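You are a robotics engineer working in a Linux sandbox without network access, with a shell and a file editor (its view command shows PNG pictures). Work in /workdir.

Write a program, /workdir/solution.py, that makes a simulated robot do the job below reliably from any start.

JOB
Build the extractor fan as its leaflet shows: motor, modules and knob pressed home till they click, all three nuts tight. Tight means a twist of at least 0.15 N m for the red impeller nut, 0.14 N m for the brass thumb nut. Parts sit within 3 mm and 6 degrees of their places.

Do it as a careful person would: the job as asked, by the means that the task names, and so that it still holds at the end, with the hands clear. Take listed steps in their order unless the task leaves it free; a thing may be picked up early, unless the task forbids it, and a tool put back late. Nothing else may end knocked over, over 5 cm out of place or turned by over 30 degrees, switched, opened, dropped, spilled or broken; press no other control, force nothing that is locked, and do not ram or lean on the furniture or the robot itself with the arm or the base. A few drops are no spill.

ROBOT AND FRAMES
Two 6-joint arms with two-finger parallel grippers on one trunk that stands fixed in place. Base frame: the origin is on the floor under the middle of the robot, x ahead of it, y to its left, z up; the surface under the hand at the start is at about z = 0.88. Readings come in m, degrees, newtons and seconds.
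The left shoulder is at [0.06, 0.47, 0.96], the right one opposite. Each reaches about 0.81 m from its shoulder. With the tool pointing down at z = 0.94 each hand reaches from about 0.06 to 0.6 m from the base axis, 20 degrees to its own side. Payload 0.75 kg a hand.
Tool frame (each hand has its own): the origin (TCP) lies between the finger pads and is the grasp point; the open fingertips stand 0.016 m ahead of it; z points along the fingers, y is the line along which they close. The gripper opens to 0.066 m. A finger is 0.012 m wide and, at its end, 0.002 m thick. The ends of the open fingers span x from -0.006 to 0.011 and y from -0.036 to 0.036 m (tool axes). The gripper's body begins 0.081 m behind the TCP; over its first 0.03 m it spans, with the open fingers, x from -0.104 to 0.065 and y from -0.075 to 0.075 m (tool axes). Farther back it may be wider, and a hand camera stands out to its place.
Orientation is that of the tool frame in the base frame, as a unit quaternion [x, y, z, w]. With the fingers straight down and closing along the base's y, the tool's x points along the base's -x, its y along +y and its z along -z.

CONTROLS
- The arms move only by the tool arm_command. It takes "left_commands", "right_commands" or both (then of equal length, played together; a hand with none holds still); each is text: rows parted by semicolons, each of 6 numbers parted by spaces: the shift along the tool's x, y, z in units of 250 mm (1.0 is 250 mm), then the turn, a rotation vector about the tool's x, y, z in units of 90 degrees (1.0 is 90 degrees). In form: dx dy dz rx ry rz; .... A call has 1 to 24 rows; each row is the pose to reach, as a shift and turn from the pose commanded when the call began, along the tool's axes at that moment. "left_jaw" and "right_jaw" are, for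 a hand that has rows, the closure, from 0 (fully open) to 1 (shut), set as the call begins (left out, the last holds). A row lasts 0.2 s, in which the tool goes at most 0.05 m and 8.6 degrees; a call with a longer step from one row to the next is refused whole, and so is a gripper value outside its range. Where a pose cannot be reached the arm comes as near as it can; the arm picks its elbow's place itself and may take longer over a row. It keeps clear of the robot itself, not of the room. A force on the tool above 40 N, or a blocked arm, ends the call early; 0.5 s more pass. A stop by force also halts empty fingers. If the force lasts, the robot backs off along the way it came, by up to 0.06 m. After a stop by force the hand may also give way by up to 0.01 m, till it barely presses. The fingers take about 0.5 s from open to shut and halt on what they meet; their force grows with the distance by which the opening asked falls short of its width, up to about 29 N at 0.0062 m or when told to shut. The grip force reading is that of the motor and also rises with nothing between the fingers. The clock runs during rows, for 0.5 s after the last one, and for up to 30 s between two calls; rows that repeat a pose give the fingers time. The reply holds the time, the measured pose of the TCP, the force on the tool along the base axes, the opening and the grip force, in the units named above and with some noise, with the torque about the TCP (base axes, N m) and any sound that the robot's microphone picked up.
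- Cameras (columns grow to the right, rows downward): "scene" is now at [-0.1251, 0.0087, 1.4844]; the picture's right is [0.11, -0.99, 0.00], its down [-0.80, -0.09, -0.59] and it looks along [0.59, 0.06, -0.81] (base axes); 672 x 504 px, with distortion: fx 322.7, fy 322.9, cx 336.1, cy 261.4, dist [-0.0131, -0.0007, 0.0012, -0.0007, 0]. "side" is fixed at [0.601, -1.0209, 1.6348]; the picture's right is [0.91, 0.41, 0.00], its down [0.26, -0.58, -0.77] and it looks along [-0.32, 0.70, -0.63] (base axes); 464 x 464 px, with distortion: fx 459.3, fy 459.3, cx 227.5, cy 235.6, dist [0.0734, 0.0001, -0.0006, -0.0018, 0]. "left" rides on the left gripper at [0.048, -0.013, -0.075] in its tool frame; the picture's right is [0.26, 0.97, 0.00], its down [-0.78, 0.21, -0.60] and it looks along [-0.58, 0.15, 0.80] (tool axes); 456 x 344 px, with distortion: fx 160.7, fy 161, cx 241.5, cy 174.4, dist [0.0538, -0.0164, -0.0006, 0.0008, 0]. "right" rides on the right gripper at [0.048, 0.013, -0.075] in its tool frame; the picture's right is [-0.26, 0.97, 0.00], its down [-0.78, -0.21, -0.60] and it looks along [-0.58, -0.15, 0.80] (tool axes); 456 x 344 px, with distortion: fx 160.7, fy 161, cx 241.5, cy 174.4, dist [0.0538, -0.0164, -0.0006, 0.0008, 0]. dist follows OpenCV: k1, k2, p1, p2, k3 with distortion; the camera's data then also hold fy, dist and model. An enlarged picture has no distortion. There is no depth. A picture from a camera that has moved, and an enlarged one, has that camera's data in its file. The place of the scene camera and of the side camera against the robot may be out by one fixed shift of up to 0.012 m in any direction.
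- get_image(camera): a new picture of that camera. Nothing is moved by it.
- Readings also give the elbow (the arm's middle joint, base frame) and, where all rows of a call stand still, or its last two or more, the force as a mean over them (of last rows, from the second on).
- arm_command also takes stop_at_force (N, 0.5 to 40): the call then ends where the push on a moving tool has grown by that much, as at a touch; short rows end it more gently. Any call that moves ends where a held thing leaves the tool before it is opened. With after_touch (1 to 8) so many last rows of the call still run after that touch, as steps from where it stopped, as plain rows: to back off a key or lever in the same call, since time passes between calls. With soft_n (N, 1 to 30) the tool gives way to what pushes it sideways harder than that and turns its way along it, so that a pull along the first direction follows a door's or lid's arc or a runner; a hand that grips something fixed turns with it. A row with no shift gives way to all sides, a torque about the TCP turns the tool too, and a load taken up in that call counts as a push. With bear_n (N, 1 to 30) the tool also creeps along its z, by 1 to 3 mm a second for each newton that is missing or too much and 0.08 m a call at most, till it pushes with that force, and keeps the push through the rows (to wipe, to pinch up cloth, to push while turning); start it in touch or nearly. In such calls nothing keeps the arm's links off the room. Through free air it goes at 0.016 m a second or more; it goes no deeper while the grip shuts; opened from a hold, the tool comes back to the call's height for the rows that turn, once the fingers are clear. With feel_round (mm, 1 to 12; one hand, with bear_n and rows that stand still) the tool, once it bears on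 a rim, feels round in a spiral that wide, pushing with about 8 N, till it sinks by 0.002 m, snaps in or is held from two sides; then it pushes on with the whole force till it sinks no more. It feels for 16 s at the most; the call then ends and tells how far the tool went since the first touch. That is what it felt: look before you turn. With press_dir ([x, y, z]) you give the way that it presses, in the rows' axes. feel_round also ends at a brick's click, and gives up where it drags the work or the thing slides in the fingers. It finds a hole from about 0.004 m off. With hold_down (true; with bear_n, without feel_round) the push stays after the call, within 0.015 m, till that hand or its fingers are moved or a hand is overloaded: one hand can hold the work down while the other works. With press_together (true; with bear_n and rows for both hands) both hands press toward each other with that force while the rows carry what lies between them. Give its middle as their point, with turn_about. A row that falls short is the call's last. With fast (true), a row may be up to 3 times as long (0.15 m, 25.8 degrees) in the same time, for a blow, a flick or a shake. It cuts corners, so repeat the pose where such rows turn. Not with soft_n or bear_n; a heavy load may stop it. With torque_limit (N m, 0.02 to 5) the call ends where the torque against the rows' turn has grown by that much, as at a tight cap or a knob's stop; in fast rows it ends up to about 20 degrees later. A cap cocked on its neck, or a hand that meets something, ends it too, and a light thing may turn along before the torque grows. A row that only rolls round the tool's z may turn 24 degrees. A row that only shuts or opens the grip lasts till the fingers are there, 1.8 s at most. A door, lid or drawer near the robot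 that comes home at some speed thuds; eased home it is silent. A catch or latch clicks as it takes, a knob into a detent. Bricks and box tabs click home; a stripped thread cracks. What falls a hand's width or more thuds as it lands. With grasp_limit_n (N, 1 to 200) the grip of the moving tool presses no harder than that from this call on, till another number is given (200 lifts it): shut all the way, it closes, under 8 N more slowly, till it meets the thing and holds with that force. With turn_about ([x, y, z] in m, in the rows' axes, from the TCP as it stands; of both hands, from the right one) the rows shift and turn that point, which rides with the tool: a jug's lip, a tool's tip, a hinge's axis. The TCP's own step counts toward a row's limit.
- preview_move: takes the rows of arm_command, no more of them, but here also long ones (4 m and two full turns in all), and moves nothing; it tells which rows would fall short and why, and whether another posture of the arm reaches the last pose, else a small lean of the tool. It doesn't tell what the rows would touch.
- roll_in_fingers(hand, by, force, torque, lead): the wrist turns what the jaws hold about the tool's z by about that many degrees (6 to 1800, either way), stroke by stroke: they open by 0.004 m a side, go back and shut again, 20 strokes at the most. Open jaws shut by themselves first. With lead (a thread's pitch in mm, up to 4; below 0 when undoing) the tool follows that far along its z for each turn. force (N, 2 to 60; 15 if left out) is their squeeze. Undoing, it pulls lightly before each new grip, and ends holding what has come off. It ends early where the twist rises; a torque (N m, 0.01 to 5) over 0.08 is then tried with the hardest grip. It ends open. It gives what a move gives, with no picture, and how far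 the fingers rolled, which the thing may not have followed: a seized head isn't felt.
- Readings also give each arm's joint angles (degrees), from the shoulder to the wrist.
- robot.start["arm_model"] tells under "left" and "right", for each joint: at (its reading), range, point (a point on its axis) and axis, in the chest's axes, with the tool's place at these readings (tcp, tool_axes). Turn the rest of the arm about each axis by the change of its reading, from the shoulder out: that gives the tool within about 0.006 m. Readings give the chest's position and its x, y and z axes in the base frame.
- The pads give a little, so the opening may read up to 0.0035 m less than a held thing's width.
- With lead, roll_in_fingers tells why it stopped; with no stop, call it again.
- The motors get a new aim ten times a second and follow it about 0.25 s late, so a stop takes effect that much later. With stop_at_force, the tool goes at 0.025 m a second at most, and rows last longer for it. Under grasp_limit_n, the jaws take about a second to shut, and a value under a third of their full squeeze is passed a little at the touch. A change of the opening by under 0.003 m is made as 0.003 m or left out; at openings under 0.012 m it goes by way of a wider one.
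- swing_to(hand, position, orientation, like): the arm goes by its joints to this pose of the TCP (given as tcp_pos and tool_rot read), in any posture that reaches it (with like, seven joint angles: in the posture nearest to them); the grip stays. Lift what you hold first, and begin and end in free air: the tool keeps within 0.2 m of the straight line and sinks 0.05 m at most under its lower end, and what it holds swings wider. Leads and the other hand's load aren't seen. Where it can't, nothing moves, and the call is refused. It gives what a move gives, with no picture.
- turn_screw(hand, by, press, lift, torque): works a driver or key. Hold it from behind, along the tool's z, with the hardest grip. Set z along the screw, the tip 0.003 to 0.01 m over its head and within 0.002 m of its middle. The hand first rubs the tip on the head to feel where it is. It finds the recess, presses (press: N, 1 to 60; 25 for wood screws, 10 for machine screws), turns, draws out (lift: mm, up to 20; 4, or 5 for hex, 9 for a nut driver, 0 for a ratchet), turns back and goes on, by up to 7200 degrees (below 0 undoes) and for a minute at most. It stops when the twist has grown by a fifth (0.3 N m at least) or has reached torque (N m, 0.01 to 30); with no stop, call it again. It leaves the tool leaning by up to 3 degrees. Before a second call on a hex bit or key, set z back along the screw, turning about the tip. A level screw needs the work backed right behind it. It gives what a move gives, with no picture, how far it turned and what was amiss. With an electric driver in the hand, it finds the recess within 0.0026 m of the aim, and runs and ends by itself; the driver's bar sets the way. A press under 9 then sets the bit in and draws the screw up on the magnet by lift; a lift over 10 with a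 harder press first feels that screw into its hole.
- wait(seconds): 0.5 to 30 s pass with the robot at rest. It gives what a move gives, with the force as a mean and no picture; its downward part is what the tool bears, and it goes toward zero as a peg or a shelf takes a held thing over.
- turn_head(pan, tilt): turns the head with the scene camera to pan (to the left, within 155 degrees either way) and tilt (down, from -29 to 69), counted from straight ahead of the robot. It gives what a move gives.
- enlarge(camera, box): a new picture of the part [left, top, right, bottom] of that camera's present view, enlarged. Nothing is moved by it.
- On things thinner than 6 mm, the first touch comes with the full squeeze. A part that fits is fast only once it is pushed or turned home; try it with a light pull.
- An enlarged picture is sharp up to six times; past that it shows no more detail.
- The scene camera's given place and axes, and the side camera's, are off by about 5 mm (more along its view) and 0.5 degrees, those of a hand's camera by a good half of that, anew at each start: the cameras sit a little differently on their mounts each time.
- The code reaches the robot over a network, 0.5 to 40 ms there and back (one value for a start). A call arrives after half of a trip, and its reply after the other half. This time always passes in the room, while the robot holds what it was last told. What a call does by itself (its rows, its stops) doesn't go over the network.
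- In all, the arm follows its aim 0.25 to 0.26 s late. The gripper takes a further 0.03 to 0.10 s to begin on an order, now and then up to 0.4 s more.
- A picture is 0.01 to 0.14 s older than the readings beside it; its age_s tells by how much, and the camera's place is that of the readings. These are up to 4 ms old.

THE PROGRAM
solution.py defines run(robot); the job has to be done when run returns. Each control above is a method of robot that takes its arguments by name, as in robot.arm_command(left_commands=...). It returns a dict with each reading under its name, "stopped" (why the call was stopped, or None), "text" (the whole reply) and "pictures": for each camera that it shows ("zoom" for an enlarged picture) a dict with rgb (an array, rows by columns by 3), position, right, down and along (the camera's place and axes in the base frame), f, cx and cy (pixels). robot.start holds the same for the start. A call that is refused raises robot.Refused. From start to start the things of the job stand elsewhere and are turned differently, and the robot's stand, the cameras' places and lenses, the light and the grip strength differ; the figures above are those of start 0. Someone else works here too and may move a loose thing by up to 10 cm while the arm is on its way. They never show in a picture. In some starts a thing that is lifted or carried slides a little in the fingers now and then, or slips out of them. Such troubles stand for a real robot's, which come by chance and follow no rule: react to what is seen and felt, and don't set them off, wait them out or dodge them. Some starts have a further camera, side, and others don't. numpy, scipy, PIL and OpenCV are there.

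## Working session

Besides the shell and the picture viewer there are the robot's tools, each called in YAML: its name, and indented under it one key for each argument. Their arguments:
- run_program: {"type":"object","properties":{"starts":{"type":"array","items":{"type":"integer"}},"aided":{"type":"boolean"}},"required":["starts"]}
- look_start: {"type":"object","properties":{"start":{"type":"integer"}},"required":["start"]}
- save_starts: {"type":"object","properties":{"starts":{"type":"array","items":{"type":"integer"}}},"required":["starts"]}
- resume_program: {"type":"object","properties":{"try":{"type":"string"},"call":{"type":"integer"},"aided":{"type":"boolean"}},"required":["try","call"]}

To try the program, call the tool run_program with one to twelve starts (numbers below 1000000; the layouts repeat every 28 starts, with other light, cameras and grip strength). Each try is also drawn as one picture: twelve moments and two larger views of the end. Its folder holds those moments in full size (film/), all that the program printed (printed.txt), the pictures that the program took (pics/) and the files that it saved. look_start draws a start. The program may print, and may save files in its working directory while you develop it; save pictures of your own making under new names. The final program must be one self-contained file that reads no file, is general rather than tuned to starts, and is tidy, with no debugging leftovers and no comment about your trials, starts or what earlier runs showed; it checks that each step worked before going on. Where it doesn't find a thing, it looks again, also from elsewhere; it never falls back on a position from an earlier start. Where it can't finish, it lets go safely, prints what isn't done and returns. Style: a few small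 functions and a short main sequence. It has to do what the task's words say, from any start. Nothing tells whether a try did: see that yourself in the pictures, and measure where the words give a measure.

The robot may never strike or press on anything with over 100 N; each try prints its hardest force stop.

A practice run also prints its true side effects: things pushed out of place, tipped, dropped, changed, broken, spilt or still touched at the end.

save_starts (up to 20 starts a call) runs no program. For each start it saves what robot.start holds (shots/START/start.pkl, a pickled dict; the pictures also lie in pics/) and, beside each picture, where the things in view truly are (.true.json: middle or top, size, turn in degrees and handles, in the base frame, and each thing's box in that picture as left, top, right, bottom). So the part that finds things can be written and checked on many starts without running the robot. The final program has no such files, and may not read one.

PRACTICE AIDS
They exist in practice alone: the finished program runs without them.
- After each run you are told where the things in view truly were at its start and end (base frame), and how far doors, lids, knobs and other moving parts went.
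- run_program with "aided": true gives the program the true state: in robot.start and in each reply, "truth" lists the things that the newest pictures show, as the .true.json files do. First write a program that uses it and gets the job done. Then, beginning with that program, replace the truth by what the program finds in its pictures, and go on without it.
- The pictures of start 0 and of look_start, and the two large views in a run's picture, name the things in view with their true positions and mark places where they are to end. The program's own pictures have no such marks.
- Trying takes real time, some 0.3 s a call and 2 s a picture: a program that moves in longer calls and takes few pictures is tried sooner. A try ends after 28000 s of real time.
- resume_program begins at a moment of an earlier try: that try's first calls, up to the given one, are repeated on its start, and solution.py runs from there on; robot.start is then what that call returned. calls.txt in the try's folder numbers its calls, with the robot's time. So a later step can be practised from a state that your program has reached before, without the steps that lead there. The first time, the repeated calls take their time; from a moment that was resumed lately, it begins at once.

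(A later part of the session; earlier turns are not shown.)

```bash
cd /workdir; python3 - <<'E'
import json,glob
for s in range(14):
    d={}
    for f in glob.glob(f'/workdir/shots/{s}/pics/*.true.json'):
        for t in json.load(open(f))['things']:
            d[(t['name'],tuple(t.get('centre',t.get('top',[]))))]=t
    print('---',s)
    for k in sorted(d):
        t=d[k]
        if 'tooth' in t['name'] and s>3: continue
        print('  %-12s'%t['name'][-12:],t.get('centre'),t.get('yaw'),t.get('tilt'),t.get('foot_top_z'), {k:v for k,v in t.items() if k not in('name','centre','size','yaw','tilt','foot_top_z','box')} or '')
E
```

```text
--- 0
  ack impeller [0.384, -0.284, 0.903] -90.0 0 [0.889, 0.917] 
  e timer knob [0.303, -0.245, 0.896] -35.0 0 [0.889, 0.904] 
  timer module [0.387, 0.155, 0.931] -90.0 0 [0.889, 0.974] 
  ss thumb nut [0.224, -0.036, 0.895] 62.0 0 [0.889, 0.902] 
  ss thumb nut [0.268, -0.197, 0.895] -107.0 0 [0.889, 0.902] 
  fan cover    [0.388, 0.356, 0.922] -144.0 7 [0.877, 0.968] 
  fan housing  [0.332, 0.02, 0.934] -90.0 0 [0.889, 0.98] 
  fan motor    [0.27, -0.125, 0.92] -90.0 0 [0.889, 0.951] 
   parts board [0.332, 0.01, 0.884] -90.0 0 [0.88, 0.889] 
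  idity module [0.223, 0.236, 0.898] 152.0 90 [0.889, 0.907] 
  ey duct ring [0.377, -0.155, 0.913] -90.0 0 [0.889, 0.937] 
  impeller nut [0.227, -0.271, 0.897] 6.0 0 [0.889, 0.905] 
  tooth mug    [0.494, 0.165, 0.928] 0.0 0 [0.88, 0.975] 
  toothbrush   [0.471, -0.035, 0.888] -92.0 0 [0.88, 0.896] 
  toothbrush   [0.504, -0.025, 0.888] -88.0 0 [0.88, 0.896] 
  ow capacitor [0.425, 0.004, 0.899] 10.0 90 [0.889, 0.909] 
--- 1
  ack impeller [0.384, -0.484, 0.903] -90.0 0 [0.889, 0.917] 
  e timer knob [0.265, -0.384, 0.896] 40.0 0 [0.889, 0.904] 
  timer module [0.387, -0.045, 0.931] -90.0 0 [0.889, 0.974] 
  ss thumb nut [0.315, -0.469, 0.895] 93.0 0 [0.889, 0.902] 
  ss thumb nut [0.412, -0.558, 0.895] 132.0 0 [0.889, 0.902] 
  face cloth   [0.454, 0.368, 0.853] None None None {'corners': [[0.54, 0.474, 0.853], [0.344, 0.452, 0.853], [0.365, 0.255, 0.853], [0.561, 0.277, 0.854]], 'top_z': 0.855, 'own_corners': [[0.365, 0.255, 0.853], [0.561, 0.277, 0.854], [0.54, 0.474, 0.853], [0.344, 0.452, 0.853]], 'lies_open': 1.0}
  fan cover    [0.37, 0.177, 0.922] 58.0 0 [0.889, 0.956] 
  fan housing  [0.332, -0.18, 0.934] -90.0 0 [0.889, 0.98] 
  fan motor    [0.266, -0.443, 0.911] 88.0 90 [0.889, 0.933] 
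   parts board [0.332, -0.19, 0.884] -90.0 0 [0.88, 0.889] 
  idity module [0.438, -0.098, 0.898] -161.0 90 [0.889, 0.907] 
  ey duct ring [0.377, -0.355, 0.913] -90.0 0 [0.889, 0.937] 
  impeller nut [0.215, -0.378, 0.893] 164.0 38 [0.878, 0.909] 
  toothbrush   [0.471, -0.235, 0.888] -92.0 0 [0.88, 0.896] 
  toothbrush   [0.504, -0.225, 0.888] -88.0 0 [0.88, 0.896] 
  ow capacitor [0.423, -0.202, 0.899] -13.0 90 [0.889, 0.909] 
--- 2
  ack impeller [0.451, -0.276, 0.903] 85.0 0 [0.889, 0.917] 
  e timer knob [0.369, -0.284, 0.896] -3.0 0 [0.889, 0.904] 
  timer module [0.487, 0.155, 0.931] -90.0 0 [0.889, 0.974] 
  ss thumb nut [0.33, -0.336, 0.895] -83.0 0 [0.889, 0.902] 
  tal retainer [0.595, -0.197, 0.885] 2.0 0 [0.879, 0.89] 
  fan cover    [0.483, 0.349, 0.921] 12.0 5 [0.878, 0.965] 
  fan housing  [0.421, 0.045, 0.934] -13.0 0 [0.889, 0.98] 
  fan motor    [0.352, -0.101, 0.911] -1.0 90 [0.884, 0.938] 
   parts board [0.432, 0.01, 0.884] -90.0 0 [0.88, 0.889] 
  idity module [0.518, -0.07, 0.898] -38.0 90 [0.889, 0.907] 
  ey duct ring [0.477, -0.155, 0.913] -90.0 0 [0.889, 0.937] 
  impeller nut [0.362, -0.219, 0.897] 86.0 0 [0.889, 0.905] 
  tooth mug    [0.594, 0.165, 0.928] 0.0 0 [0.88, 0.975] 
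  toothbrush   [0.571, -0.035, 0.888] -92.0 0 [0.88, 0.896] 
  toothbrush   [0.604, -0.025, 0.888] -88.0 0 [0.88, 0.896] 
  ow capacitor [0.336, 0.318, 0.899] 84.0 90 [0.886, 0.911] 
--- 3
  ack impeller [0.434, -0.334, 0.903] -90.0 0 [0.889, 0.917] 
  e timer knob [0.263, -0.259, 0.887] 51.0 0 [0.88, 0.895] 
  timer module [0.437, 0.105, 0.931] -90.0 0 [0.889, 0.974] 
  ss thumb nut [0.365, -0.333, 0.895] 166.0 0 [0.889, 0.902] 
  ss thumb nut [0.523, -0.284, 0.886] -136.0 0 [0.88, 0.893] 
  fan cover    [0.418, 0.337, 0.919] 150.0 8 [0.874, 0.964] 
  fan housing  [0.382, -0.03, 0.934] -90.0 0 [0.889, 0.98] 
  fan motor    [0.291, -0.397, 0.911] 64.0 88 [0.885, 0.938] 
   parts board [0.382, -0.04, 0.884] -90.0 0 [0.88, 0.889] 
  idity module [0.478, 0.108, 0.898] 63.0 90 [0.889, 0.907] 
  ey duct ring [0.371, -0.202, 0.913] 113.0 0 [0.889, 0.937] 
  impeller nut [0.398, -0.41, 0.897] -148.0 0 [0.889, 0.905] 
  tooth mug    [0.544, 0.115, 0.928] 0.0 0 [0.88, 0.975] 
  toothbrush   [0.521, -0.085, 0.888] -92.0 0 [0.88, 0.896] 
  toothbrush   [0.554, -0.075, 0.888] -88.0 0 [0.88, 0.896] 
  ow capacitor [0.29, 0.151, 0.899] 36.0 90 [0.886, 0.911] 
--- 4
  ack impeller [0.534, -0.384, 0.903] -90.0 0 [0.889, 0.917] 
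  e timer knob [0.498, -0.452, 0.896] 151.0 0 [0.889, 0.904] 
  timer module [0.537, 0.055, 0.931] -90.0 0 [0.889, 0.974] 
  ss thumb nut [0.361, -0.391, 0.886] -23.0 0 [0.88, 0.893] 
  ss thumb nut [0.365, -0.176, 0.892] 76.0 37 [0.878, 0.905] 
  fan cover    [0.482, 0.19, 0.922] -90.0 0 [0.889, 0.956] 
  fan housing  [0.455, -0.057, 0.934] 13.0 0 [0.889, 0.98] 
  fan motor    [0.42, -0.225, 0.92] -90.0 0 [0.889, 0.951] 
   parts board [0.482, -0.09, 0.884] -90.0 0 [0.88, 0.889] 
  idity module [0.579, 0.109, 0.898] 53.0 90 [0.889, 0.907] 
  ey duct ring [0.527, -0.255, 0.913] -90.0 0 [0.889, 0.937] 
  impeller nut [0.411, -0.454, 0.897] -27.0 0 [0.889, 0.905] 
  ow capacitor [0.584, 0.201, 0.899] 141.0 90 [0.886, 0.911] 
--- 5
  ack impeller [0.384, -0.284, 0.903] -90.0 0 [0.889, 0.917] 
  e timer knob [0.226, -0.337, 0.896] 170.0 0 [0.889, 0.904] 
  timer module [0.387, 0.155, 0.931] -90.0 0 [0.889, 0.974] 
  ss thumb nut [0.229, -0.211, 0.895] -125.0 0 [0.889, 0.902] 
  ss thumb nut [0.457, -0.246, 0.886] -9.0 0 [0.88, 0.893] 
  fan cover    [0.342, 0.351, 0.922] 31.0 0 [0.889, 0.956] 
  fan housing  [0.332, 0.02, 0.934] -90.0 0 [0.889, 0.98] 
  fan motor    [0.255, -0.277, 0.911] -84.0 90 [0.884, 0.938] 
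   parts board [0.332, 0.01, 0.884] -90.0 0 [0.88, 0.889] 
  idity module [0.464, 0.106, 0.894] -65.0 79 [0.88, 0.908] 
  ey duct ring [0.377, -0.155, 0.913] -90.0 0 [0.889, 0.937] 
  impeller nut [0.269, -0.118, 0.897] -54.0 0 [0.889, 0.905] 
  ow capacitor [0.243, -0.006, 0.899] 99.0 90 [0.886, 0.911] 
--- 6
  ack impeller [0.484, -0.334, 0.903] -90.0 0 [0.889, 0.917] 
  e timer knob [0.312, -0.313, 0.887] -21.0 0 [0.88, 0.895] 
  timer module [0.487, 0.105, 0.931] -90.0 0 [0.889, 0.974] 
  ss thumb nut [0.328, -0.087, 0.895] 162.0 0 [0.889, 0.902] 
  ss thumb nut [0.393, -0.325, 0.895] 99.0 0 [0.889, 0.902] 
  fan cover    [0.444, 0.297, 0.922] -110.0 0 [0.889, 0.956] 
  fan housing  [0.432, -0.03, 0.934] -90.0 0 [0.889, 0.98] 
  fan motor    [0.318, -0.177, 0.911] 131.0 90 [0.889, 0.933] 
   parts board [0.432, -0.04, 0.884] -90.0 0 [0.88, 0.889] 
  idity module [0.438, 0.129, 0.898] 57.0 90 [0.889, 0.907] 
  ey duct ring [0.477, -0.205, 0.913] -90.0 0 [0.889, 0.937] 
  impeller nut [0.373, -0.255, 0.897] 24.0 0 [0.889, 0.905] 
  ow capacitor [0.532, 0.068, 0.899] 11.0 90 [0.889, 0.909] 
--- 7
  ack impeller [0.384, -0.284, 0.903] -90.0 0 [0.889, 0.917] 
  e timer knob [0.472, -0.165, 0.887] -34.0 0 [0.88, 0.895] 
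  timer module [0.387, 0.155, 0.931] -90.0 0 [0.889, 0.974] 
  ss thumb nut [0.214, -0.312, 0.891] 110.0 34 [0.878, 0.905] 
  ss thumb nut [0.302, -0.253, 0.895] -18.0 0 [0.889, 0.902] 
  fan cover    [0.361, 0.293, 0.922] 99.0 0 [0.889, 0.956] 
  fan housing  [0.348, 0.015, 0.934] -10.0 0 [0.889, 0.98] 
  fan motor    [0.228, 0.203, 0.911] 176.0 90 [0.889, 0.933] 
   parts board [0.332, 0.01, 0.884] -90.0 0 [0.88, 0.889] 
  idity module [0.25, 0.266, 0.898] 128.0 90 [0.889, 0.907] 
  ey duct ring [0.377, -0.155, 0.913] -90.0 0 [0.889, 0.937] 
  impeller nut [0.288, -0.156, 0.897] 167.0 0 [0.889, 0.905] 
  ow capacitor [0.49, 0.1, 0.89] -168.0 90 [0.88, 0.9] 
--- 8
  ack impeller [0.534, -0.334, 0.903] -90.0 0 [0.889, 0.917] 
  e timer knob [0.392, -0.411, 0.896] 104.0 0 [0.889, 0.904] 
  timer module [0.537, 0.105, 0.931] -90.0 0 [0.889, 0.974] 
  ss thumb nut [0.365, -0.252, 0.892] -21.0 37 [0.878, 0.905] 
  ss thumb nut [0.387, -0.296, 0.895] -105.0 0 [0.889, 0.902] 
  fan cover    [0.519, 0.307, 0.922] -100.0 0 [0.889, 0.956] 
  fan housing  [0.49, -0.017, 0.934] 13.0 0 [0.889, 0.98] 
  fan motor    [0.619, -0.273, 0.902] 88.0 90 [0.88, 0.924] 
   parts board [0.482, -0.04, 0.884] -90.0 0 [0.88, 0.889] 
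  idity module [0.366, 0.236, 0.896] -61.0 108 [0.879, 0.914] 
  ey duct ring [0.527, -0.205, 0.913] -90.0 0 [0.889, 0.937] 
  impeller nut [0.384, -0.135, 0.897] 120.0 0 [0.889, 0.905] 
  ow capacitor [0.6, 0.184, 0.896] 35.0 111 [0.877, 0.915] 
--- 9
  ack impeller [0.445, -0.416, 0.903] -52.0 0 [0.889, 0.917] 
  e timer knob [0.373, -0.299, 0.896] 44.0 0 [0.889, 0.904] 
  timer module [0.487, 0.055, 0.931] -90.0 0 [0.889, 0.974] 
  ss thumb nut [0.315, -0.189, 0.892] 75.0 41 [0.878, 0.906] 
  ss thumb nut [0.561, -0.336, 0.886] -20.0 0 [0.88, 0.893] 
  fan cover    [0.448, 0.207, 0.922] -8.0 0 [0.889, 0.956] 
  fan housing  [0.432, -0.08, 0.934] -90.0 0 [0.889, 0.98] 
  fan motor    [0.376, -0.245, 0.911] -137.0 90 [0.889, 0.933] 
   parts board [0.432, -0.09, 0.884] -90.0 0 [0.88, 0.889] 
  idity module [0.329, -0.016, 0.898] 92.0 90 [0.889, 0.907] 
  ey duct ring [0.477, -0.255, 0.913] -90.0 0 [0.889, 0.937] 
  impeller nut [0.326, -0.363, 0.897] 59.0 0 [0.889, 0.905] 
  ow capacitor [0.405, 0.097, 0.899] 62.0 90 [0.889, 0.909] 
--- 10
  ack impeller [0.384, -0.284, 0.903] -90.0 0 [0.889, 0.917] 
  e timer knob [0.211, -0.044, 0.887] -179.0 0 [0.88, 0.895] 
  timer module [0.387, 0.155, 0.931] -90.0 0 [0.889, 0.974] 
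  ss thumb nut [0.27, -0.306, 0.895] 89.0 0 [0.889, 0.902] 
  ss thumb nut [0.291, -0.182, 0.895] 11.0 0 [0.889, 0.902] 
  tal retainer [0.489, -0.2, 0.885] 0.0 0 [0.879, 0.89] 
  fan cover    [0.332, 0.29, 0.922] -90.0 0 [0.889, 0.956] 
  fan housing  [0.332, 0.02, 0.934] -90.0 0 [0.889, 0.98] 
  fan motor    [0.224, -0.146, 0.911] 178.0 90 [0.889, 0.933] 
   parts board [0.332, 0.01, 0.884] -90.0 0 [0.88, 0.889] 
  idity module [0.431, -0.028, 0.898] 161.0 90 [0.889, 0.907] 
  ey duct ring [0.377, -0.155, 0.913] -90.0 0 [0.889, 0.937] 
  impeller nut [0.461, -0.194, 0.892] -17.0 24 [0.878, 0.906] 
  ow capacitor [0.427, 0.291, 0.899] -78.0 90 [0.889, 0.909] 
--- 11
  ack impeller [0.504, -0.34, 0.903] -98.0 0 [0.889, 0.917] 
  e timer knob [0.363, -0.124, 0.889] 92.0 90 [0.878, 0.9] 
  timer module [0.537, 0.105, 0.931] -90.0 0 [0.889, 0.974] 
  ss thumb nut [0.361, -0.346, 0.886] 137.0 0 [0.88, 0.893] 
  ss thumb nut [0.407, -0.266, 0.895] 156.0 0 [0.889, 0.902] 
  fan cover    [0.536, 0.307, 0.921] 164.0 4 [0.88, 0.961] 
  fan housing  [0.482, -0.03, 0.934] -90.0 0 [0.889, 0.98] 
  fan motor    [0.367, -0.065, 0.911] -127.0 90 [0.889, 0.933] 
   parts board [0.482, -0.04, 0.884] -90.0 0 [0.88, 0.889] 
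  idity module [0.4, 0.173, 0.898] -145.0 90 [0.889, 0.907] 
  ey duct ring [0.527, -0.205, 0.913] -90.0 0 [0.889, 0.937] 
  ow capacitor [0.389, 0.071, 0.899] 90.0 90 [0.889, 0.909] 
--- 12
  ack impeller [0.37, -0.32, 0.903] 132.0 0 [0.889, 0.917] 
  e timer knob [0.224, -0.307, 0.896] 80.0 0 [0.889, 0.904] 
  timer module [0.387, 0.155, 0.931] -90.0 0 [0.889, 0.974] 
  ss thumb nut [0.224, -0.227, 0.895] 72.0 0 [0.889, 0.902] 
  ss thumb nut [0.286, -0.231, 0.895] 113.0 0 [0.889, 0.902] 
  fan cover    [0.368, 0.289, 0.922] -8.0 0 [0.889, 0.956] 
  fan housing  [0.332, 0.02, 0.934] -90.0 0 [0.889, 0.98] 
  fan motor    [0.267, -0.154, 0.911] 139.0 90 [0.882, 0.94] 
   parts board [0.332, 0.01, 0.884] -90.0 0 [0.88, 0.889] 
  idity module [0.472, 0.109, 0.889] -102.0 90 [0.88, 0.898] 
  ey duct ring [0.377, -0.155, 0.913] -90.0 0 [0.889, 0.937] 
  impeller nut [0.213, -0.158, 0.893] -164.0 31 [0.879, 0.907] 
  ow capacitor [0.226, 0.075, 0.899] -32.0 90 [0.886, 0.911] 
--- 13
  ack impeller [0.384, -0.284, 0.903] -90.0 0 [0.889, 0.917] 
  e timer knob [0.309, -0.316, 0.896] -128.0 0 [0.889, 0.904] 
  timer module [0.387, 0.155, 0.931] -90.0 0 [0.889, 0.974] 
  ss thumb nut [0.215, -0.254, 0.892] 37.0 36 [0.878, 0.906] 
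  ss thumb nut [0.228, -0.2, 0.895] -25.0 0 [0.889, 0.902] 
  fan cover    [0.374, 0.336, 0.922] 37.0 0 [0.889, 0.956] 
  fan housing  [0.332, 0.02, 0.934] -90.0 0 [0.889, 0.98] 
  fan motor    [0.235, -0.147, 0.911] -66.0 90 [0.889, 0.933] 
   parts board [0.332, 0.01, 0.884] -90.0 0 [0.88, 0.889] 
  idity module [0.235, 0.012, 0.898] 8.0 90 [0.889, 0.907] 
  ey duct ring [0.39, -0.139, 0.913] -2.0 0 [0.889, 0.937] 
  impeller nut [0.275, -0.235, 0.897] -139.0 0 [0.889, 0.905] 
  power button [0.609, 0.315, 1.054] None None None {'handles': [[0.609, 0.315, 1.056]], 'moves': 'slides', 'axis': [0.0, 0.0, -1.0], 'now': -0.0, 'shut_open': [0.0, 0.003]}
  ow capacitor [0.258, 0.19, 0.899] 54.0 90 [0.889, 0.909] 
```

View /workdir/runs/002_start0/pics/003_zoom.png

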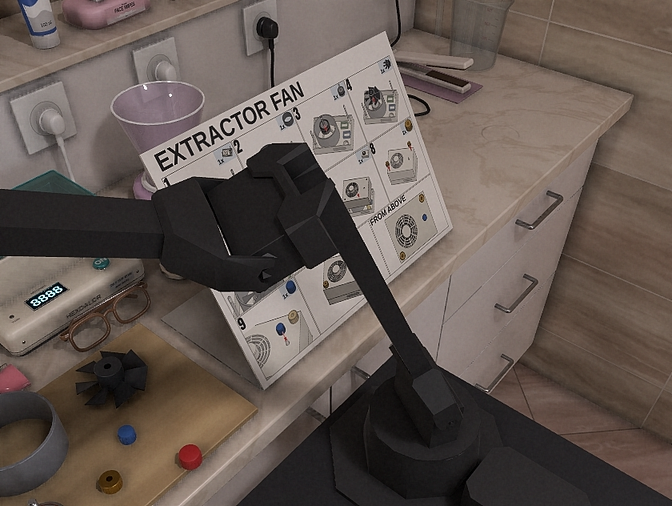

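View /workdir/runs/002_start0/pics/006_zoom.png

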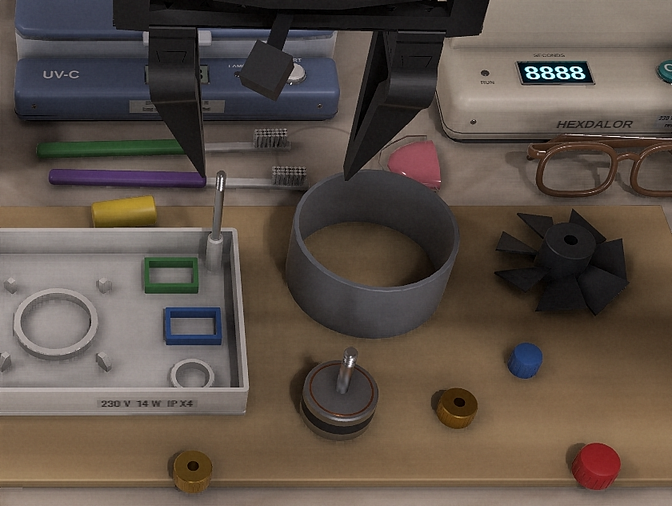

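View /workdir/runs/002_start0/film.png

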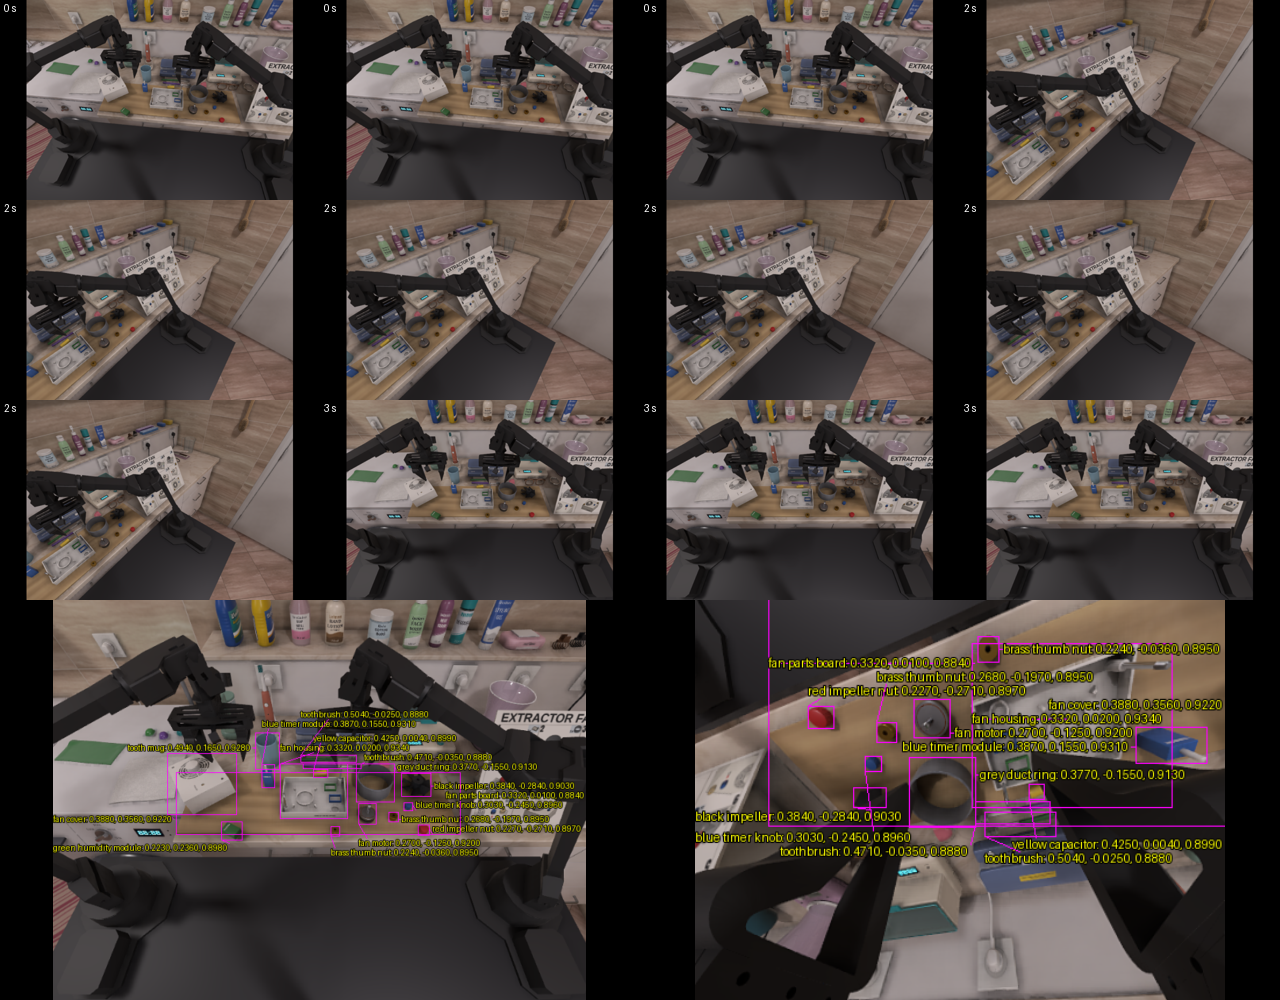

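```bash
cd /workdir; cat > solution.py <<'E'
import numpy as np
from PIL import Image
def run(robot):
    r=robot.swing_to(hand='left',position=[0.25,0.4,1.15],orientation=[0,1,0,0])
    print(r['text'])
    r=robot.swing_to(hand='right',position=[0.10,0.1,1.05],orientation=[0,1,0,0])
    print(r['text'])
    r=robot.turn_head(pan=-50,tilt=45)
    r=robot.enlarge(camera='scene',box=[240,105,410,275])
    for b in ([250,130,330,200],[310,110,390,180],[265,170,345,240],[325,150,405,220],[280,205,360,275],[335,180,415,250]):
        robot.enlarge(camera='scene',box=b)
E
```

```text
(no output)
```

run_program:
  starts: [0]
  aided: true

```text
start 0: the program crashed; ended at 1 s after 2 calls; force stops 0; side effects: none; picture: runs/003_start0/film.png
truly, at the start (base frame, m): fan housing middle [0.332, 0.02, 0.934], turned -90.0 degrees; grey duct ring middle [0.377, -0.155, 0.913], turned -90.0 degrees; black impeller middle [0.384, -0.284, 0.903], turned -90.0 degrees; fan cover middle [0.388, 0.356, 0.922], turned -144.0 degrees; fan motor middle [0.27, -0.125, 0.92], turned -90.0 degrees; red impeller nut middle [0.227, -0.271, 0.897], turned 6.0 degrees; blue timer module middle [0.387, 0.155, 0.931], turned -90.0 degrees; green humidity module middle [0.223, 0.236, 0.898], turned 152.0 degrees; yellow capacitor middle [0.425, 0.004, 0.899], turned 10.0 degrees; brass thumb nut middle [0.268, -0.197, 0.895], turned -107.0 degrees; brass thumb nut middle [0.224, -0.036, 0.895], turned 62.0 degrees; blue timer knob middle [0.303, -0.245, 0.896], turned -35.0 degrees; fan parts board middle [0.332, 0.01, 0.884], turned -90.0 degrees; tooth mug middle [0.494, 0.165, 0.928], turned 0.0 degrees; toothbrush middle [0.471, -0.035, 0.888], turned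 -92.0 degrees; toothbrush middle [0.504, -0.025, 0.888], turned -88.0 degrees
truly, at the end (base frame, m): fan housing middle [0.332, 0.02, 0.934], turned -90.0 degrees; grey duct ring middle [0.377, -0.155, 0.913], turned -90.0 degrees; black impeller middle [0.384, -0.284, 0.903], turned -90.0 degrees; fan cover middle [0.388, 0.356, 0.922], turned -144.0 degrees; fan motor middle [0.27, -0.125, 0.92], turned -90.0 degrees; red impeller nut middle [0.227, -0.271, 0.897], turned 6.0 degrees; blue timer module middle [0.387, 0.155, 0.931], turned -90.0 degrees; green humidity module middle [0.223, 0.236, 0.898], turned 152.0 degrees; yellow capacitor middle [0.425, 0.004, 0.899], turned 10.0 degrees; brass thumb nut middle [0.268, -0.197, 0.895], turned -107.0 degrees; brass thumb nut middle [0.224, -0.036, 0.895], turned 62.0 degrees; blue timer knob middle [0.303, -0.245, 0.896], turned -35.0 degrees; fan parts board middle [0.332, 0.01, 0.884], turned -90.0 degrees; toothbrush middle [0.471, -0.035, 0.888], turned -92.0 degrees; toothbrush middle [0.504, -0.025, 0.888], turned -88.0 degrees; dental retainer middle [0.489, -0.2, 0.885], turned 0.0 degrees
clock: 1.3
left_tcp_pos: [0.2541, 0.3971, 1.1471]
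left_tool_rot: [0.001, 1.0, 0.002, -0.005]
left_wrist_force: [9.3, -4.7, 8.4]
left_moment: [-0.17, -0.24, -0.01]
left_finger_gap: 0.066
left_gripper_force: 0.0
left_joint angles: [20.6, -25.7, 0.0, 98.1, 0.0, 108.2, 20.4]
left_elbow: [-0.0109, 0.497, 1.256]
right_tcp_pos: [0.2824, -0.0675, 1.1014]
right_tool_rot: [0.0, 1.0, -0.006, -0.004]
right_wrist_force: [-9.1, -15.5, -12.3]
right_moment: [0.33, -0.31, -0.04]
right_finger_gap: 0.066
right_gripper_force: 0.1
right_joint angles: [61.1, 24.1, 0.0, 48.0, 0.1, 108.7, 61.0]
right_elbow: [0.146, -0.315, 1.2089]
chest position: [0.0001, 0.0003, 0.96]
chest axes: [[1.0, 0.0001, 0.0], [-0.0001, 1.0, 0.0], [0.0, 0.0, 1.0]]
head pan, tilt: [6.1, 53.9]
Traceback (most recent call last):
  File "solution.py", line 6, in run
    r=robot.swing_to(hand='right',position=[0.10,0.1,1.05],orientation=[0,1,0,0])
Refused: it found no way there; nothing moved
```

```bash
cd /workdir; cat > solution.py <<'E'
import numpy as np
from scipy.spatial.transform import Rotation as R
def run(robot):
    r=robot.swing_to(hand='left',position=[0.25,0.4,1.15],orientation=[0,1,0,0])
    r=robot.swing_to(hand='right',position=[0.30,0.05,1.03],orientation=[0,1,0,0])
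    r=robot.turn_head(pan=-50,tilt=45)
    r=robot.enlarge(camera='scene',box=[240,105,410,275])
    q=(R.from_euler('z',-20,degrees=True)*R.from_euler('y',-15,degrees=True)*R.from_quat([0,1,0,0])).as_quat()
    r=robot.swing_to(hand='right',position=[0.22,-0.66,1.15],orientation=list(q))
    print(r['text'])
    robot.get_image(camera='right')
    robot.get_image(camera='scene')
    r=robot.enlarge(camera='scene',box=[240,105,410,275])
    for b in ([250,130,330,200],[310,110,390,180],[265,170,345,240],[325,150,405,220],[280,205,360,275],[335,180,415,250]):
        robot.enlarge(camera='scene',box=b)
E
```

```text
(no output)
```

run_program:
  starts: [0]

```text
start 0: the program crashed; ended at 1 s after 2 calls; force stops 0; side effects: none; picture: runs/004_start0/film.png
truly, at the start (base frame, m): fan housing middle [0.332, 0.02, 0.934], turned -90.0 degrees; grey duct ring middle [0.377, -0.155, 0.913], turned -90.0 degrees; black impeller middle [0.384, -0.284, 0.903], turned -90.0 degrees; fan cover middle [0.388, 0.356, 0.922], turned -144.0 degrees; fan motor middle [0.27, -0.125, 0.92], turned -90.0 degrees; red impeller nut middle [0.227, -0.271, 0.897], turned 6.0 degrees; blue timer module middle [0.387, 0.155, 0.931], turned -90.0 degrees; green humidity module middle [0.223, 0.236, 0.898], turned 152.0 degrees; yellow capacitor middle [0.425, 0.004, 0.899], turned 10.0 degrees; brass thumb nut middle [0.268, -0.197, 0.895], turned -107.0 degrees; brass thumb nut middle [0.224, -0.036, 0.895], turned 62.0 degrees; blue timer knob middle [0.303, -0.245, 0.896], turned -35.0 degrees; fan parts board middle [0.332, 0.01, 0.884], turned -90.0 degrees; tooth mug middle [0.494, 0.165, 0.928], turned 0.0 degrees; toothbrush middle [0.471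, -0.035, 0.888], turned -92.0 degrees; toothbrush middle [0.504, -0.025, 0.888], turned -88.0 degrees
truly, at the end (base frame, m): fan housing middle [0.332, 0.02, 0.934], turned -90.0 degrees; grey duct ring middle [0.377, -0.155, 0.913], turned -90.0 degrees; black impeller middle [0.384, -0.284, 0.903], turned -90.0 degrees; fan cover middle [0.388, 0.356, 0.922], turned -144.0 degrees; fan motor middle [0.27, -0.125, 0.92], turned -90.0 degrees; red impeller nut middle [0.227, -0.271, 0.897], turned 6.0 degrees; blue timer module middle [0.387, 0.155, 0.931], turned -90.0 degrees; green humidity module middle [0.223, 0.236, 0.898], turned 152.0 degrees; yellow capacitor middle [0.425, 0.004, 0.899], turned 10.0 degrees; brass thumb nut middle [0.268, -0.197, 0.895], turned -107.0 degrees; brass thumb nut middle [0.224, -0.036, 0.895], turned 62.0 degrees; blue timer knob middle [0.303, -0.245, 0.896], turned -35.0 degrees; fan parts board middle [0.332, 0.01, 0.884], turned -90.0 degrees; toothbrush middle [0.471, -0.035, 0.888], turned -92.0 degrees; toothbrush middle [0.504, -0.025, 0.888], turned -88.0 degrees; dental retainer middle [0.489, -0.2, 0.885], turned 0.0 degrees
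Traceback (most recent call last):
  File "solution.py", line 5, in run
    r=robot.swing_to(hand='right',position=[0.30,0.05,1.03],orientation=[0,1,0,0])
Refused: it found no way there; nothing moved
```

```bash
cd /workdir; cat > solution.py <<'E'
import numpy as np
from scipy.spatial.transform import Rotation as R
def move(robot,r,hand,p,rot):
    p0=np.array(r[hand+'_tcp_pos']);R0=R.from_quat(r[hand+'_tool_rot'])
    d=R0.inv().apply(np.array(p)-p0); w=(R0.inv()*rot).as_rotvec(degrees=True)
    n=int(max(np.linalg.norm(d)/.04,np.linalg.norm(w)/8))+1
    rows=';'.join(' '.join('%.5f'%v for v in [*(d*k/n/.25),*(w*k/n/90)]) for k in range(1,n+1))
    r=robot.arm_command(**{hand+'_commands':rows})
    print(r['text'], r['pictures'].keys())
    return r
D=R.from_quat([0,1,0,0])
def run(robot):
    r=robot.start
    r=move(robot,r,'left',[0.25,0.4,1.15],D)
    r=move(robot,r,'right',[0.3,0.1,1.05],D)
    robot.turn_head(pan=-50,tilt=45)
    robot.enlarge(camera='scene',box=[240,105,410,275])
    r=move(robot,r,'right',[0.3,-0.3,1.2],D)
    q=(R.from_euler('z',-20,degrees=True)*R.from_euler('y',-15,degrees=True)*D)
    r=move(robot,r,'right',[0.25,-0.66,1.2],q)
    robot.get_image(camera='right')
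    robot.get_image(camera='scene')
    r=robot.enlarge(camera='scene',box=[240,105,410,275])
    for b in ([250,130,330,200],[310,110,390,180],[265,170,345,240],[325,150,405,220],[280,205,360,275],[335,180,415,250]):
        robot.enlarge(camera='scene',box=b)
E
```

```text
(no output)
```

run_program:
  starts: [0]
  aided: true

```text
start 0: the program ran to its end; ended at 9 s after 15 calls; force stops 0; side effects: none; picture: runs/005_start0/film.png
truly, at the start (base frame, m): fan housing middle [0.332, 0.02, 0.934], turned -90.0 degrees; grey duct ring middle [0.377, -0.155, 0.913], turned -90.0 degrees; black impeller middle [0.384, -0.284, 0.903], turned -90.0 degrees; fan cover middle [0.388, 0.356, 0.922], turned -144.0 degrees; fan motor middle [0.27, -0.125, 0.92], turned -90.0 degrees; red impeller nut middle [0.227, -0.271, 0.897], turned 6.0 degrees; blue timer module middle [0.387, 0.155, 0.931], turned -90.0 degrees; green humidity module middle [0.223, 0.236, 0.898], turned 152.0 degrees; yellow capacitor middle [0.425, 0.004, 0.899], turned 10.0 degrees; brass thumb nut middle [0.268, -0.197, 0.895], turned -107.0 degrees; brass thumb nut middle [0.224, -0.036, 0.895], turned 62.0 degrees; blue timer knob middle [0.303, -0.245, 0.896], turned -35.0 degrees; fan parts board middle [0.332, 0.01, 0.884], turned -90.0 degrees; tooth mug middle [0.494, 0.165, 0.928], turned 0.0 degrees; toothbrush middle [0.471, -0.035, 0.888], turned -92.0 degrees; toothbrush middle [0.504, -0.025, 0.888], turned -88.0 degrees
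truly, at the end (base frame, m): fan housing middle [0.332, 0.02, 0.934], turned -90.0 degrees; grey duct ring middle [0.377, -0.155, 0.913], turned -90.0 degrees; black impeller middle [0.384, -0.284, 0.903], turned -90.0 degrees; fan cover middle [0.388, 0.356, 0.922], turned -144.0 degrees; fan motor middle [0.27, -0.125, 0.92], turned -90.0 degrees; red impeller nut middle [0.227, -0.271, 0.897], turned 6.0 degrees; blue timer module middle [0.387, 0.155, 0.931], turned -90.0 degrees; green humidity module middle [0.223, 0.236, 0.898], turned 152.0 degrees; yellow capacitor middle [0.425, 0.004, 0.899], turned 10.0 degrees; brass thumb nut middle [0.268, -0.197, 0.895], turned -107.0 degrees; brass thumb nut middle [0.224, -0.036, 0.895], turned 62.0 degrees; blue timer knob middle [0.303, -0.245, 0.896], turned -35.0 degrees; fan leaflet middle [0.334, -0.605, 1.013], turned -90.0 degrees; rinsing cup middle [0.478, -0.695, 0.918], turned 0.0 degrees; sensor soap dispenser power button middle [0.609, 0.315, 1.054], slid to -0.0 (shut 0.0, open 0.003); tablet middle [0.474, -0.602, 0.886], turned -108.0 degrees
truly, parts that move: ultrasonic cleaner start button slides from 0 (shut) to 3 (open) mm: -0 at the start, -0 to -0 on the way, -0 at the end; sensor soap dispenser power button slides from 0 (shut) to 3 (open) mm: -0 at the start, -0 to -0 on the way, -0 at the end
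ist_force: [9.7, -6.0, 9.1]
left_moment: [-0.03, -0.3, 0.08]
left_finger_gap: 0.066
left_gripper_force: 0.0
left_joint angles: [19.6, -26.3, 0.0, 97.8, 0.3, 108.6, 19.7]
left_elbow: [-0.015, 0.4971, 1.2549]
right_tcp_pos: [0.2889, -0.0154, 1.0881]
right_tool_rot: [0.0, 1.0, -0.001, 0.001]
right_wrist_force: [-3.5, -8.9, -2.6]
right_moment: [0.38, -0.11, 0.07]
right_finger_gap: 0.066
right_gripper_force: 0.0
right_joint angles: [63.3, 44.3, 0.0, 14.6, -0.1, 121.2, 63.2]
right_elbow: [0.173, -0.245, 1.1329]
right hand out of reach, approached as far as the arm can: row 2 (row 2: the arm is stretched; short by 0.015 m and 0.0 degrees)
right joints allow a turn about the tool's z of: [110.0, -230.0]
chest position: [0.0001, 0.0003, 0.96]
chest axes: [[1.0, 0.0, 0.0], [0.0, 1.0, 0.0], [0.0, 0.0, 1.0]]
head pan, tilt: [6.1, 53.9] dict_keys([])
clock: 6.7
left_tcp_pos: [0.2527, 0.4001, 1.1505]
left_tool_rot: [0.0, 1.0, -0.003, -0.002]
left_wrist_force: [9.5, -5.3, 8.8]
left_moment: [-0.05, -0.31, 0.08]
left_finger_gap: 0.066
left_gripper_force: 0.1
left_joint angles: [19.6, -26.3, 0.0, 97.8, 0.4, 108.6, 19.7]
left_elbow: [-0.015, 0.4971, 1.2549]
right_tcp_pos: [0.3033, -0.2959, 1.1938]
right_tool_rot: [0.002, 1.0, 0.0, -0.004]
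right_wrist_force: [10.1, 8.1, 10.3]
right_moment: [0.2, -0.37, -0.08]
right_finger_gap: 0.066
right_gripper_force: 0.1
right_joint angles: [35.4, -5.6, 0.0, 70.1, 0.4, 115.9, 35.7]
right_elbow: [0.0842, -0.4531, 1.2642]
right joints allow a turn about the tool's z of: [140.0, -210.0]
chest position: [0.0001, 0.0003, 0.96]
chest axes: [[1.0, 0.0, 0.0], [0.0, 1.0, 0.0], [0.0, 0.0, 1.0]]
head pan, tilt: [-50.0, 45.0] dict_keys([])
clock: 9.2
left_tcp_pos: [0.2527, 0.4001, 1.1505]
left_tool_rot: [0.0, 1.0, -0.003, -0.002]
left_wrist_force: [8.3, -4.8, 8.6]
left_moment: [-0.03, -0.32, 0.07]
left_finger_gap: 0.066
left_gripper_force: 0.0
left_joint angles: [19.6, -26.3, 0.0, 97.8, 0.4, 108.6, 19.7]
left_elbow: [-0.015, 0.4971, 1.2549]
right_tcp_pos: [0.2451, -0.6638, 1.1987]
right_tool_rot: [0.171, 0.977, -0.009, 0.126]
right_wrist_force: [-5.2, 7.5, -9.3]
right_moment: [0.32, 0.36, -0.03]
right_finger_gap: 0.066
right_gripper_force: 0.0
right_joint angles: [-53.0, -19.3, 0.0, 83.8, 9.3, 104.1, -30.1]
right_elbow: [0.034, -0.436, 1.263]
right joints allow a turn about the tool's z of: [200.0, -140.0]
chest position: [0.0001, 0.0003, 0.96]
chest axes: [[1.0, 0.0, 0.0], [0.0, 1.0, 0.0], [0.0, 0.0, 1.0]]
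head pan, tilt: [-50.0, 45.0] dict_keys([])
```

```bash
cd /workdir; cat > mont.py <<'E'
import sys
from PIL import Image, ImageDraw
def mont(files,out='/tmp/m.png',cols=3,scale=1.0):
    ims=[Image.open(f).convert('RGB') for f in files]
    if scale!=1: ims=[m.resize((int(m.width*scale),int(m.height*scale)),Image.LANCZOS) for m in ims]
    w=max(m.width for m in ims);h=max(m.height for m in ims)
    cols=min(cols,len(ims))
    W=Image.new('RGB',(w*cols,h*((len(ims)+cols-1)//cols)))
    for i,m in enumerate(ims):
        ImageDraw.Draw(m).text((2,2),'/'.join(files[i].split('/')[-3:]),fill=(255,255,0))
        W.paste(m,(w*(i%cols),h*(i//cols)))
    W.save(out)
if __name__=='__main__':
    mont(sys.argv[3:],cols=int(sys.argv[1]),scale=float(sys.argv[2]))
E
ls runs/005_start0/pics; python3 mont.py 3 1 runs/005_start0/pics/00[4-9]*.png runs/005_start0/pics/01*.png
```

```text
000_left.json
000_left.png
000_right.json
000_right.png
000_scene.json
000_scene.png
000_side.json
000_side.png
004_zoom.json
004_zoom.png
008_right.json
008_right.png
009_scene.json
009_scene.png
010_zoom.json
010_zoom.png
011_zoom.json
011_zoom.png
012_zoom.json
012_zoom.png
013_zoom.json
013_zoom.png
014_zoom.json
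014_zoom.png
015_zoom.json
015_zoom.png
016_zoom.json
016_zoom.png
```

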